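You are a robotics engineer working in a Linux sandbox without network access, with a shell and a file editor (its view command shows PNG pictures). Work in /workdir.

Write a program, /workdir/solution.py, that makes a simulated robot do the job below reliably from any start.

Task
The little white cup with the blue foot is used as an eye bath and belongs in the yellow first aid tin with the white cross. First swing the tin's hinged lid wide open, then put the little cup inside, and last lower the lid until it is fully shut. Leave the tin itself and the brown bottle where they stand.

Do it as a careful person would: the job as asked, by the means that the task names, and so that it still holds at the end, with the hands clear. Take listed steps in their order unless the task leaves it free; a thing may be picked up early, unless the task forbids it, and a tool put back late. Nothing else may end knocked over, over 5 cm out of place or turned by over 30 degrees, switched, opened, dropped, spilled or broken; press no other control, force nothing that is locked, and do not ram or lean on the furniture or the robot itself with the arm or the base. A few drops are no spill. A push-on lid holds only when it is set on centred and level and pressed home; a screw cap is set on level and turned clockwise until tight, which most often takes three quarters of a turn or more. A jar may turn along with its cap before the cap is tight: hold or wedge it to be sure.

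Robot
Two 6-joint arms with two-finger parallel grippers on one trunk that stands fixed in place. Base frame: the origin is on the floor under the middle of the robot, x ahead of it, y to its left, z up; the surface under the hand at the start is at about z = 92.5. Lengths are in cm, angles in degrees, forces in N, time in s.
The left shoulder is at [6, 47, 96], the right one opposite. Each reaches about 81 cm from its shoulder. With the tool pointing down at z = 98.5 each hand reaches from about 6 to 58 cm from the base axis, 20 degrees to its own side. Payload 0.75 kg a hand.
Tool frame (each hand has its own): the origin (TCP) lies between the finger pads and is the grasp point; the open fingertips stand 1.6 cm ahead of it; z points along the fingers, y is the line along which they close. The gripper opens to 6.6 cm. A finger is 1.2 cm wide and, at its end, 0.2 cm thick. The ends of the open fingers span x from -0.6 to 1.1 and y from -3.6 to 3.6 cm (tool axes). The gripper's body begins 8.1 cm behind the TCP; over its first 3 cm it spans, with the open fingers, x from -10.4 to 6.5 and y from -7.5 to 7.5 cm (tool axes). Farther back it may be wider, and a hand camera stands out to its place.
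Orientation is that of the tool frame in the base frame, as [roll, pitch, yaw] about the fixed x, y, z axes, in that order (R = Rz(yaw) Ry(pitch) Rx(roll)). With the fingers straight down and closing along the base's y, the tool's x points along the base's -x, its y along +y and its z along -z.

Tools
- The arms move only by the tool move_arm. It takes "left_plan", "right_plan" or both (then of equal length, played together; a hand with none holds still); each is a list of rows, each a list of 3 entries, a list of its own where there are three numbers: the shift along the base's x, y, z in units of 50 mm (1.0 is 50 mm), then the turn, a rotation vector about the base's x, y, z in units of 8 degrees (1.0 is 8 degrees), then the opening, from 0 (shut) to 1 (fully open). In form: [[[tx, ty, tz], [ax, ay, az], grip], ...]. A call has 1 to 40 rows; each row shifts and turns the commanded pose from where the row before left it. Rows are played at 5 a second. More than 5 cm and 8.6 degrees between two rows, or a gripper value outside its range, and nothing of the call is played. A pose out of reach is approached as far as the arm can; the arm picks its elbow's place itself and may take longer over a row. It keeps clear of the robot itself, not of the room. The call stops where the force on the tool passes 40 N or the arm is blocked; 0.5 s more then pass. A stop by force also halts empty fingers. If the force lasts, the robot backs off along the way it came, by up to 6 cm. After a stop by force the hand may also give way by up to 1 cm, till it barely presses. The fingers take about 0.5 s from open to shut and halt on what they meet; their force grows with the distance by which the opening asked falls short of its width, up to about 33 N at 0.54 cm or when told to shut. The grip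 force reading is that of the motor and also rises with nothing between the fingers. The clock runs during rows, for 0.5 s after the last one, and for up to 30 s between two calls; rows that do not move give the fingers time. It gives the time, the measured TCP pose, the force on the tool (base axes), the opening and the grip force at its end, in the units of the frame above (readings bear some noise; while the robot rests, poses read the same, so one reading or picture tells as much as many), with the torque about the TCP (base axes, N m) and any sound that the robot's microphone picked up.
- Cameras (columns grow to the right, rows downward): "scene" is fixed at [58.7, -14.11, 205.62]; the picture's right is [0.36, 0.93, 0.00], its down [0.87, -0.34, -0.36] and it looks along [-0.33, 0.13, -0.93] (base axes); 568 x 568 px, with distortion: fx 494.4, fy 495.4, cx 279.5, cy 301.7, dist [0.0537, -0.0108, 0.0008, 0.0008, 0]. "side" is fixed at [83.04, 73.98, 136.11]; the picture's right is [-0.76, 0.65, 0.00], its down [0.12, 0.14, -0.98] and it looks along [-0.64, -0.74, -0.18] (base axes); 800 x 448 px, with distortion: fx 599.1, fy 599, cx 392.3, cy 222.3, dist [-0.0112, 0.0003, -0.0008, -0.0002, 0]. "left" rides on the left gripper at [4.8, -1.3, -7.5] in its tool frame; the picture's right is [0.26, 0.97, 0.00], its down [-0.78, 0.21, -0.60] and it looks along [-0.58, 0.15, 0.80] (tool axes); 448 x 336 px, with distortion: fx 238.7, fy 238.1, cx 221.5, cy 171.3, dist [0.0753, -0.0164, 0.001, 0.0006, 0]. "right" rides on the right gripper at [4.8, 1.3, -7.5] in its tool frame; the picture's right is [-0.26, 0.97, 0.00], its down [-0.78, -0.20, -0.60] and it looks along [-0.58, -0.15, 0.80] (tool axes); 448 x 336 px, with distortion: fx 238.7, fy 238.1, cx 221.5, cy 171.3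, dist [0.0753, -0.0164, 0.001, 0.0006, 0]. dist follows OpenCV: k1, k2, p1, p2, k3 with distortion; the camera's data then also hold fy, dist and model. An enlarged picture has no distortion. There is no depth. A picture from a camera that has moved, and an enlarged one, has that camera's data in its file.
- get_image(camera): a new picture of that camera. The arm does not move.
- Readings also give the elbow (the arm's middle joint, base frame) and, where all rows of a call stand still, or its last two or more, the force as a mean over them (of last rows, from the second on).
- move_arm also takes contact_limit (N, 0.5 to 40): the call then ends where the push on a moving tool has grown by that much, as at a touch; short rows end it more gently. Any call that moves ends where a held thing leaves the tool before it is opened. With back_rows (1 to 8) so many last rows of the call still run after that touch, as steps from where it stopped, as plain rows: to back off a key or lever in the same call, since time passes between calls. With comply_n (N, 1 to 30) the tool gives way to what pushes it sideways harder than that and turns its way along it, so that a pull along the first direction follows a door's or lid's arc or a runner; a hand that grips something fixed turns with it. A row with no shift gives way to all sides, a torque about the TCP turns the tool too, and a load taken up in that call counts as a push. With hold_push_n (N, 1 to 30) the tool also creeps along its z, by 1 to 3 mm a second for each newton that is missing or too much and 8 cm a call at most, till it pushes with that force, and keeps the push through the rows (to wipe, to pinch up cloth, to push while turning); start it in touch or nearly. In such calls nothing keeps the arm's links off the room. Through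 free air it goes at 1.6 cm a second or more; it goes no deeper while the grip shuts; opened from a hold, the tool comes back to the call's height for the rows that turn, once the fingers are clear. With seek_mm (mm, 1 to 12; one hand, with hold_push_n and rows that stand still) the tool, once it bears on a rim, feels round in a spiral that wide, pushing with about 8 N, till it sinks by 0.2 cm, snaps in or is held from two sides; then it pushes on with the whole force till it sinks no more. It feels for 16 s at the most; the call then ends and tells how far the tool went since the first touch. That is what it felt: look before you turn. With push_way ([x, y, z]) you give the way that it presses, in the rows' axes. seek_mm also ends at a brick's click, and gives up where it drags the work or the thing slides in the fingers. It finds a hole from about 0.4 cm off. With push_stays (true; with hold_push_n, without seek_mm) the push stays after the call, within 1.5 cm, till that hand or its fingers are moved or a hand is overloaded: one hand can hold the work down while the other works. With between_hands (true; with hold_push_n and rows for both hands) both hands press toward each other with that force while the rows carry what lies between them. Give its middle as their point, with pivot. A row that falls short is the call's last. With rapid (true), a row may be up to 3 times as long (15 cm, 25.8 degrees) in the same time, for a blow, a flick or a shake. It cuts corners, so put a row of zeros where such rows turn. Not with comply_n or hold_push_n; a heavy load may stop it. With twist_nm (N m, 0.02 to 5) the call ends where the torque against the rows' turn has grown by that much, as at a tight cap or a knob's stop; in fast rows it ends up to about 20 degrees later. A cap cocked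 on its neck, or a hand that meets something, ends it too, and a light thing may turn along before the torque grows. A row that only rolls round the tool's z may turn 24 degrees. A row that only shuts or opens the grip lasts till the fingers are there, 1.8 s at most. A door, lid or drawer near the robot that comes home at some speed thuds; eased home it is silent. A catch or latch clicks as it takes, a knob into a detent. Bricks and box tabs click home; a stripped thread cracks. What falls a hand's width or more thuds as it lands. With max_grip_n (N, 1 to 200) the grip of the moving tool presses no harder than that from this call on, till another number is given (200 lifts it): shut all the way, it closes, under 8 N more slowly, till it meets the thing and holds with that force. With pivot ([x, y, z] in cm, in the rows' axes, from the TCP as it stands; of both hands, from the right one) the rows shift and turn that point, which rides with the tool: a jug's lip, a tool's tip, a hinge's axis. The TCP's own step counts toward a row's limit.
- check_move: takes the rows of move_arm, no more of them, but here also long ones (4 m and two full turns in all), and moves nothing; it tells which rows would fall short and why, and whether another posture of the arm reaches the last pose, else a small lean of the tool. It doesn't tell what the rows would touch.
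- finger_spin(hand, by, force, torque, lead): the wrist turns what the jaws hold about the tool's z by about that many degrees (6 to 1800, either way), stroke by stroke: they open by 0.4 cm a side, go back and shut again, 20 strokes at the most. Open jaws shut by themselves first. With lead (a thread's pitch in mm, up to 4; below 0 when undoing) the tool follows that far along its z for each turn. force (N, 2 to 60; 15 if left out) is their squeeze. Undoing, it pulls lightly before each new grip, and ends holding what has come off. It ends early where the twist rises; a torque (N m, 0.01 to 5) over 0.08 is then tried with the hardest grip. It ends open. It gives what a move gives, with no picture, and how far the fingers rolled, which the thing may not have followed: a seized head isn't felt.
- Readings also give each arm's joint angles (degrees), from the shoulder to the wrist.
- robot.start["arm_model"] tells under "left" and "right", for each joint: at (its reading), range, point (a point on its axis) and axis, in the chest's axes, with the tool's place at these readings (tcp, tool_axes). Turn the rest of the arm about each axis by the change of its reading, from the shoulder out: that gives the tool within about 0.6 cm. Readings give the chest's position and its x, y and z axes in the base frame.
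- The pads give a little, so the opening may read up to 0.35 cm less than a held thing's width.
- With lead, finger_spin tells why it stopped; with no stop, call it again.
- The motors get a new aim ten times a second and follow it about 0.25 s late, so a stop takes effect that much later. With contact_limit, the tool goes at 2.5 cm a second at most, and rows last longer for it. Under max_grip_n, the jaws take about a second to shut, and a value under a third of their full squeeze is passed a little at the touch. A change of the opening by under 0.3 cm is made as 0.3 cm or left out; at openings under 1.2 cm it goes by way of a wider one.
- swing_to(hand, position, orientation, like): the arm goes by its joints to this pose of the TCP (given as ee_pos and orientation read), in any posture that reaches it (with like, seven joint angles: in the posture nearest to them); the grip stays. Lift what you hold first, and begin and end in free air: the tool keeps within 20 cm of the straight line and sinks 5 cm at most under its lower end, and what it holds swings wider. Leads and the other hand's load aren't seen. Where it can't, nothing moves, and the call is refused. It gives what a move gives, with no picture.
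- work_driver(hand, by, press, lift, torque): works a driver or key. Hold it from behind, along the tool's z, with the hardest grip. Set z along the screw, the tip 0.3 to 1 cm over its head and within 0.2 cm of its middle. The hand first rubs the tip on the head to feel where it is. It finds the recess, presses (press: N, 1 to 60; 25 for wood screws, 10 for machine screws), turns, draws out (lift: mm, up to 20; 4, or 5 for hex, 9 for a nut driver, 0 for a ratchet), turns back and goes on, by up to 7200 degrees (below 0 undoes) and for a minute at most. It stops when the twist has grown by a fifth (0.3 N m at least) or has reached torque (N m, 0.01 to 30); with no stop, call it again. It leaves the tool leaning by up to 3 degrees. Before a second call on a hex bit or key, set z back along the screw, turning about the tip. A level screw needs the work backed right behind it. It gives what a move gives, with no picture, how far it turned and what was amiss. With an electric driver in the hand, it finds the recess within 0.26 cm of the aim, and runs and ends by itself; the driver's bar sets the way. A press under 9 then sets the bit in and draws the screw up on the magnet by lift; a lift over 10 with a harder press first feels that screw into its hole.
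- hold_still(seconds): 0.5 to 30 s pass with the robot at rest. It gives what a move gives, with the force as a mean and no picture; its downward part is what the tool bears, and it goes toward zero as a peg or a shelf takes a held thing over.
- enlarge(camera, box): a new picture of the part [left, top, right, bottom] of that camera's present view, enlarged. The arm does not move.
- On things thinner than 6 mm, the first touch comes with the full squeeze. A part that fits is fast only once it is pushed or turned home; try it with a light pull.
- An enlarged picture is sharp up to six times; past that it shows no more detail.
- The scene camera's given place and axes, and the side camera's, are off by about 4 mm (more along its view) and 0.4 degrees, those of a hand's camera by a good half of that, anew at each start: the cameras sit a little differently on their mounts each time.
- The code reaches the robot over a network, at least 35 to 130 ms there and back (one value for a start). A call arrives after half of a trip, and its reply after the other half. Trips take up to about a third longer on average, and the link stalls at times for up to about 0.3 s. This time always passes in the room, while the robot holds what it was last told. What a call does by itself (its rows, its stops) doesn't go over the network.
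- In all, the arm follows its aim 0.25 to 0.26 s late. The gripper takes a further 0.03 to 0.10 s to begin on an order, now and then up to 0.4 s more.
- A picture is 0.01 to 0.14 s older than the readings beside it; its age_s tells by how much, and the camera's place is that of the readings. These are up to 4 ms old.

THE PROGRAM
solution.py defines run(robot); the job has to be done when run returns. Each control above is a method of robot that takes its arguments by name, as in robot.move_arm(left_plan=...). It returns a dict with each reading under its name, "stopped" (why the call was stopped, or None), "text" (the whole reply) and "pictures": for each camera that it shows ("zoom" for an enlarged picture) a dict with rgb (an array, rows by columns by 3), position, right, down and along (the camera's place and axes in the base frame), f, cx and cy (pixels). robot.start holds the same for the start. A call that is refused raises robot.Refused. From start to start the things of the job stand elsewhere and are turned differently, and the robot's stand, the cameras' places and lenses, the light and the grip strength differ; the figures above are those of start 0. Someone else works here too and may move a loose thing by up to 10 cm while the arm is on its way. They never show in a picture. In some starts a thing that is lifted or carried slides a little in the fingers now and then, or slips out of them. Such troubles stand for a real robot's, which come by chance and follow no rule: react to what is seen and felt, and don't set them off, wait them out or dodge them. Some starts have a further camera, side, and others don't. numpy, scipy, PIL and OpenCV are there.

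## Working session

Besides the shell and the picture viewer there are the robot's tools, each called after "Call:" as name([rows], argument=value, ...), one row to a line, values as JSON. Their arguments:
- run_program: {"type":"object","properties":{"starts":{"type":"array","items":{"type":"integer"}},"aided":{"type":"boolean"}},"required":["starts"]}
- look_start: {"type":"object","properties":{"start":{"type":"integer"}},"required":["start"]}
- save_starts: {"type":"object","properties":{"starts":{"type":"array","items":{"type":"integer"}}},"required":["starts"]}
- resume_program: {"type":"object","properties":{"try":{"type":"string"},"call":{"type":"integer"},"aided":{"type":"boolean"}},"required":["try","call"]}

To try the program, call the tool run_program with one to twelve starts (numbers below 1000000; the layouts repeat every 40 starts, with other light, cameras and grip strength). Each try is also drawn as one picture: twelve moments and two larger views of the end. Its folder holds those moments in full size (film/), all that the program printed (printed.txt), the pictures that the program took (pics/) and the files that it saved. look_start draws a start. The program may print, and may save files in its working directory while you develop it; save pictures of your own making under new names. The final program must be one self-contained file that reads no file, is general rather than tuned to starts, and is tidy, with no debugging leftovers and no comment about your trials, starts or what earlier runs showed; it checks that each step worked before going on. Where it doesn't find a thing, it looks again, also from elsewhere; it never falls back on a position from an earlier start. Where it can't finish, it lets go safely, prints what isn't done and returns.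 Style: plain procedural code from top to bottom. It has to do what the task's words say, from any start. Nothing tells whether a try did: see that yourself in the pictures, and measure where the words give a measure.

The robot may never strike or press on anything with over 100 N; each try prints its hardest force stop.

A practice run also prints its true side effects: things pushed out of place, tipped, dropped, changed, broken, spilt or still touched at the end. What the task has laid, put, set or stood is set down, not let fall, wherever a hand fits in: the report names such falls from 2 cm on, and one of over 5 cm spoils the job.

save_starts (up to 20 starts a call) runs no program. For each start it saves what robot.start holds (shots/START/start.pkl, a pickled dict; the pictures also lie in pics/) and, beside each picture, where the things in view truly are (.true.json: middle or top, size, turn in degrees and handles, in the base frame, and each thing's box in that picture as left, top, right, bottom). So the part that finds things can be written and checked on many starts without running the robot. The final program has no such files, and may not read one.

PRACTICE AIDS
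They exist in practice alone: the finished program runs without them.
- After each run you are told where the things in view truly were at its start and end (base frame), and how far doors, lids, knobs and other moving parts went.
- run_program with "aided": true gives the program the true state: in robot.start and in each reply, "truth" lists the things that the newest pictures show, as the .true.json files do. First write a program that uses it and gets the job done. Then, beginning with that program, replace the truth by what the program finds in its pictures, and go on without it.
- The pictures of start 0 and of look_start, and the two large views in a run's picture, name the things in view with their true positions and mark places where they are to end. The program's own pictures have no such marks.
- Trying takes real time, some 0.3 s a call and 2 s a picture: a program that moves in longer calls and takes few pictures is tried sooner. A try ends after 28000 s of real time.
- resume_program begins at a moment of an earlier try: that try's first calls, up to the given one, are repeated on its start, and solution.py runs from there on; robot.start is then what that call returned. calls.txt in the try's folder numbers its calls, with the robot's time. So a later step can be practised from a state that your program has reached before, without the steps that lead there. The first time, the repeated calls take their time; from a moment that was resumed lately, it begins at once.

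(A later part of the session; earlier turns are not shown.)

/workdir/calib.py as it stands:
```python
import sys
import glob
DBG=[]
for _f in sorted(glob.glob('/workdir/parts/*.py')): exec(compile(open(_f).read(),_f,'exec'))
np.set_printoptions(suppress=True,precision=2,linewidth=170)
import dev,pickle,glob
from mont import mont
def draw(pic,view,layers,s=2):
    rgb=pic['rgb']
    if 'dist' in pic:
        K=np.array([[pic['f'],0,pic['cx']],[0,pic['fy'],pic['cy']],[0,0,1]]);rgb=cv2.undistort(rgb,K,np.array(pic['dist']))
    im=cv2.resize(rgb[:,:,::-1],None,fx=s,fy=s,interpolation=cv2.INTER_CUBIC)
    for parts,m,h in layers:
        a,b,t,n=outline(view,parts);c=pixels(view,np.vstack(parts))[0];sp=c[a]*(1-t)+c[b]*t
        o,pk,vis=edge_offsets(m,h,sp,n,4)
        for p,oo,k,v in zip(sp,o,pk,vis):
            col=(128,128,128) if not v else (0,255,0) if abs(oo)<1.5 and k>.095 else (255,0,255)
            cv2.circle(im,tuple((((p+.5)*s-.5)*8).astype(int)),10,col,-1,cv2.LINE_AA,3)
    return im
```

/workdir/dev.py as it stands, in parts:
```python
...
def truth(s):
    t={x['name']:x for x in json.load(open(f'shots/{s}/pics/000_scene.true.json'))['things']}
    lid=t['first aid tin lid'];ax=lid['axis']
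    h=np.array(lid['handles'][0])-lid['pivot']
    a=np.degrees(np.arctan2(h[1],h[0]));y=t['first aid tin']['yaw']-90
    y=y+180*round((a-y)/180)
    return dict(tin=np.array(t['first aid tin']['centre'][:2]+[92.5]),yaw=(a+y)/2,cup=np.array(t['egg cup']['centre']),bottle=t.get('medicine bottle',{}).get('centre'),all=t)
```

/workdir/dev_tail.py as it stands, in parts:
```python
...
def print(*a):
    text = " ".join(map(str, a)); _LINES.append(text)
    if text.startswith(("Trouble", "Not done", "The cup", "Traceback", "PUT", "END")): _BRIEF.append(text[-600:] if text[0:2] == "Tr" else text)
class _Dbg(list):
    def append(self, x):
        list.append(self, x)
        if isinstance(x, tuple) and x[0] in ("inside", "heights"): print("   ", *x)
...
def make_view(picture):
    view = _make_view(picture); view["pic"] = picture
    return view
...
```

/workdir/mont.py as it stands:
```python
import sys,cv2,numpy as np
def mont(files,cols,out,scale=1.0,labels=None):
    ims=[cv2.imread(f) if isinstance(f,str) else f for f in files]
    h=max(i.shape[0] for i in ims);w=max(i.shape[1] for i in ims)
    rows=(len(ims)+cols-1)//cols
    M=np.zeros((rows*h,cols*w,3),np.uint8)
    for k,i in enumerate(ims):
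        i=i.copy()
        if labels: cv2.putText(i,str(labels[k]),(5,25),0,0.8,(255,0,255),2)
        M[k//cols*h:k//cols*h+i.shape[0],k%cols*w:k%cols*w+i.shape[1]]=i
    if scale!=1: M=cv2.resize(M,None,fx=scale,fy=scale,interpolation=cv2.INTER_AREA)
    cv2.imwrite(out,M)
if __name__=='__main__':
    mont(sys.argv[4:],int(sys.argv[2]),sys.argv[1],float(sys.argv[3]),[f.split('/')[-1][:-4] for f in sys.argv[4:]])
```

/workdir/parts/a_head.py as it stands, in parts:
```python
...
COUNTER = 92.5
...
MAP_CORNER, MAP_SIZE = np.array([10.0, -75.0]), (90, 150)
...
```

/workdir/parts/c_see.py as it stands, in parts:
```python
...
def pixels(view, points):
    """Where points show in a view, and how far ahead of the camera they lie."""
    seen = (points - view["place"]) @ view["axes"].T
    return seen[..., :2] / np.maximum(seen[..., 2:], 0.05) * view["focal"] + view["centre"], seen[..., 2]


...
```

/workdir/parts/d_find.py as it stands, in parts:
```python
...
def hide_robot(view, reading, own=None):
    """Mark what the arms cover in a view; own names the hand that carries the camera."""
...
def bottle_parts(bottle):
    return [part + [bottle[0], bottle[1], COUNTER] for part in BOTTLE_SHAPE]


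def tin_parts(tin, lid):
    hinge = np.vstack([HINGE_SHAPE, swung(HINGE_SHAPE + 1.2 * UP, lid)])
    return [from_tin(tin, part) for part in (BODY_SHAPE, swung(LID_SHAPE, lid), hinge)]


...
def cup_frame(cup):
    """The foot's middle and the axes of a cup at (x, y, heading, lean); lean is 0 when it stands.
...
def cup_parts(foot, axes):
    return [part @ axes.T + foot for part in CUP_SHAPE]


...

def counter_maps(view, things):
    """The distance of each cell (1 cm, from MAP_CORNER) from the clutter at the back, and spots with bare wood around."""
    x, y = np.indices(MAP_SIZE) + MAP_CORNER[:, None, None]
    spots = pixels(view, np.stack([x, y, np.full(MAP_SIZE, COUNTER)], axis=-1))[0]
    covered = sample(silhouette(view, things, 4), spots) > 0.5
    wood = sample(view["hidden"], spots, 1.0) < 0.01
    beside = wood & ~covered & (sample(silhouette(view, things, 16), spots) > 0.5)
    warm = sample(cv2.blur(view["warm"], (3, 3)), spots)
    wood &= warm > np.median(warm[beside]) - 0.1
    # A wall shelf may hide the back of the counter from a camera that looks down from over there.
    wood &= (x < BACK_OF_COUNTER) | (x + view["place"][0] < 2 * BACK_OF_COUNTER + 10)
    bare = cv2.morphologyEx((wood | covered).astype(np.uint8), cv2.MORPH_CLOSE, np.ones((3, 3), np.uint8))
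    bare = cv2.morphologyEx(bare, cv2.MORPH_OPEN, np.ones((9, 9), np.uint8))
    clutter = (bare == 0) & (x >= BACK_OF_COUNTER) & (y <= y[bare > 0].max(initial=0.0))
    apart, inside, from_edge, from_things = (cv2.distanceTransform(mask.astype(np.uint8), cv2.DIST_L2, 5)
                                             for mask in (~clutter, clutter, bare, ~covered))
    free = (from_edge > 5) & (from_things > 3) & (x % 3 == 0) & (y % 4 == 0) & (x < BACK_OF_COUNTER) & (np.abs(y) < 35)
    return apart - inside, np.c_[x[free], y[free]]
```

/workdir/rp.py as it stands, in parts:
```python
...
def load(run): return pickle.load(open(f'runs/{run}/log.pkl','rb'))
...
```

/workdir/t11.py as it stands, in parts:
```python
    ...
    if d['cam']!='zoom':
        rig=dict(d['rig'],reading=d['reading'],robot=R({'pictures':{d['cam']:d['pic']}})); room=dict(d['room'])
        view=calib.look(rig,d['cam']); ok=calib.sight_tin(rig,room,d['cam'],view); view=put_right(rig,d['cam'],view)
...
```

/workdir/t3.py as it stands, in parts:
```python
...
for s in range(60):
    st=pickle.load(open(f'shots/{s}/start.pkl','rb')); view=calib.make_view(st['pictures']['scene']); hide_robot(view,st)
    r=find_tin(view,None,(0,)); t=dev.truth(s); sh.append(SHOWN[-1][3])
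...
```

```bash
cd /workdir && export OMP_NUM_THREADS=1; cat > t12.py <<'EOF'
from calib import *
import calib
calib.SHOW = lambda *a: None
src=open('parts/d_find.py').read(); i=src.index('def counter_maps'); exec(src[i:].replace('return apart - inside, np.c_[x[free], y[free]]','return bare'))
ims=[]
for s in range(40):
    st = pickle.load(open(f'shots/{s}/start.pkl', 'rb')); T = dev.truth(s)
    view = make_view(st['pictures']['scene']); hide_robot(view, st)
    tin = np.r_[T['tin'][:2], T['yaw']]; cup = np.r_[T['cup'][:2], 0, 0]
    bottle = None if T['bottle'] is None else np.array(T['bottle'][:2])
    things = tin_parts(tin, 0) + ([] if bottle is None else bottle_parts(bottle)) + cup_parts(*cup_frame(cup))
    bare=counter_maps(view, things)
    x, y = np.indices(MAP_SIZE) + MAP_CORNER[:, None, None]
    spots = pixels(view, np.stack([x, y, np.full(MAP_SIZE, COUNTER)], axis=-1))[0].astype(np.float32)
    im=cv2.remap(st['pictures']['scene']['rgb'][:,:,::-1].copy(),spots,None,cv2.INTER_LINEAR)
    im=cv2.resize(im,None,fx=2,fy=2); b=cv2.resize(bare,None,fx=2,fy=2,interpolation=0)
    cv2.drawContours(im,cv2.findContours(b,cv2.RETR_LIST,cv2.CHAIN_APPROX_NONE)[0],-1,(0,255,0),1)
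    ims.append(im)
    first=[int(x[:,0][bare[:,j]>0].min(initial=99)) for j in range(45,106,10)]
    print(s,first,cup[:2],tin[:2])
mont(ims,6,'v/m.png',1,list(range(40)))
EOF
python t12.py
```

```text
0 [28, 28, 27, 26, 24, 21, 26] [51.6 -8.5] [34.2 10.1]
1 [38, 38, 33, 33, 33, 32, 32] [48.7 -6.2] [55.7 13. ]
2 [33, 32, 33, 32, 31, 31, 31] [ 34.3 -14.9] [39.6 14.5]
3 [23, 25, 25, 25, 25, 25, 25] [ 42.2 -11. ] [37.8 17.5]
4 [31, 31, 30, 24, 31, 31, 31] [ 36.6 -25.6] [41.6  5.6]
5 [26, 26, 27, 27, 26, 39, 99] [ 30.1 -30.8] [43.1  5.9]
6 [32, 33, 32, 32, 32, 31, 32] [ 39.9 -10.6] [56.4 21.9]
7 [25, 25, 26, 26, 26, 26, 25] [ 37.6 -27.4] [40.7  1.1]
8 [32, 32, 32, 32, 32, 31, 31] [ 36.7 -18.9] [52.8  3.1]
9 [99, 36, 36, 35, 34, 36, 36] [ 40.1 -15.8] [52.2  7.4]
10 [32, 33, 33, 29, 33, 33, 32] [ 47.  -13.1] [40.   6.4]
11 [99, 32, 32, 32, 30, 29, 31] [ 45.7 -13.6] [42.7 12.6]
12 [42, 42, 42, 36, 42, 99, 99] [ 57.6 -30. ] [51.2  0.3]
13 [27, 28, 27, 26, 26, 26, 99] [ 33.4 -15.1] [39.6  4.1]
14 [27, 27, 27, 27, 27, 27, 27] [ 62.9 -10.8] [58.8 12.9]
15 [28, 29, 28, 27, 28, 27, 27] [39.6 -7.5] [52.9 26.3]
16 [26, 26, 27, 26, 21, 22, 25] [ 32.1 -13.7] [34.3 17.2]
17 [35, 35, 29, 31, 35, 35, 35] [ 48. -32.] [42.8 -3.3]
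18 [26, 27, 27, 27, 27, 26, 26] [ 61.2 -17.4] [56.6  6.8]
19 [99, 99, 31, 31, 31, 31, 31] [51.7 -8.9] [47.1 12.6]
20 [31, 32, 32, 32, 28, 28, 99] [ 34.3 -24.3] [41.4 14.6]
21 [32, 33, 33, 31, 28, 30, 99] [ 37.2 -27.1] [42.3 -1.4]
22 [27, 27, 27, 27, 27, 26, 26] [ 38.  -35.2] [44.1 -8.5]
23 [35, 35, 35, 35, 35, 35, 35] [ 46.3 -10.4] [59.7 22.3]
24 [35, 36, 36, 36, 36, 36, 36] [46.9  1.9] [52.7 24. ]
25 [29, 29, 29, 29, 30, 30, 30] [ 35.8 -17.7] [40.3  1.8]
26 [29, 29, 29, 29, 29, 30, 29] [ 35.3 -26.9] [47.2 12.9]
27 [28, 28, 28, 28, 27, 25, 27] [ 47.6 -19.5] [39.  7.]
28 [30, 30, 30, 30, 30, 31, 30] [ 48.  -14.8] [35.9  8.9]
29 [37, 38, 37, 37, 37, 37, 37] [ 46.4 -14.3] [60.   8.5]
30 [28, 28, 28, 27, 27, 99, 99] [ 39.9 -29.6] [47.7 -0.3]
31 [28, 28, 28, 28, 28, 27, 27] [ 49.2 -23.2] [53.  13.4]
32 [38, 37, 37, 31, 35, 36, 99] [ 61.5 -19.8] [49.5  3.9]
33 [32, 32, 32, 32, 31, 32, 32] [ 51.3 -30.8] [54.4  2.1]
34 [33, 33, 32, 33, 32, 32, 32] [ 44.8 -15.8] [50.3  6.2]
35 [26, 27, 27, 26, 26, 26, 26] [ 31.9 -23.5] [50.1  3.7]
36 [32, 25, 27, 31, 32, 31, 31] [ 43. -33.] [38.5 -8.5]
37 [29, 27, 27, 27, 27, 27, 27] [ 39.  -11.9] [51.7 10.1]
38 [36, 36, 35, 35, 36, 36, 36] [ 47.2 -28. ] [48.8  2. ]
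39 [29, 28, 29, 28, 28, 28, 27] [ 38.  -31.5] [43.3 -0.5]
```

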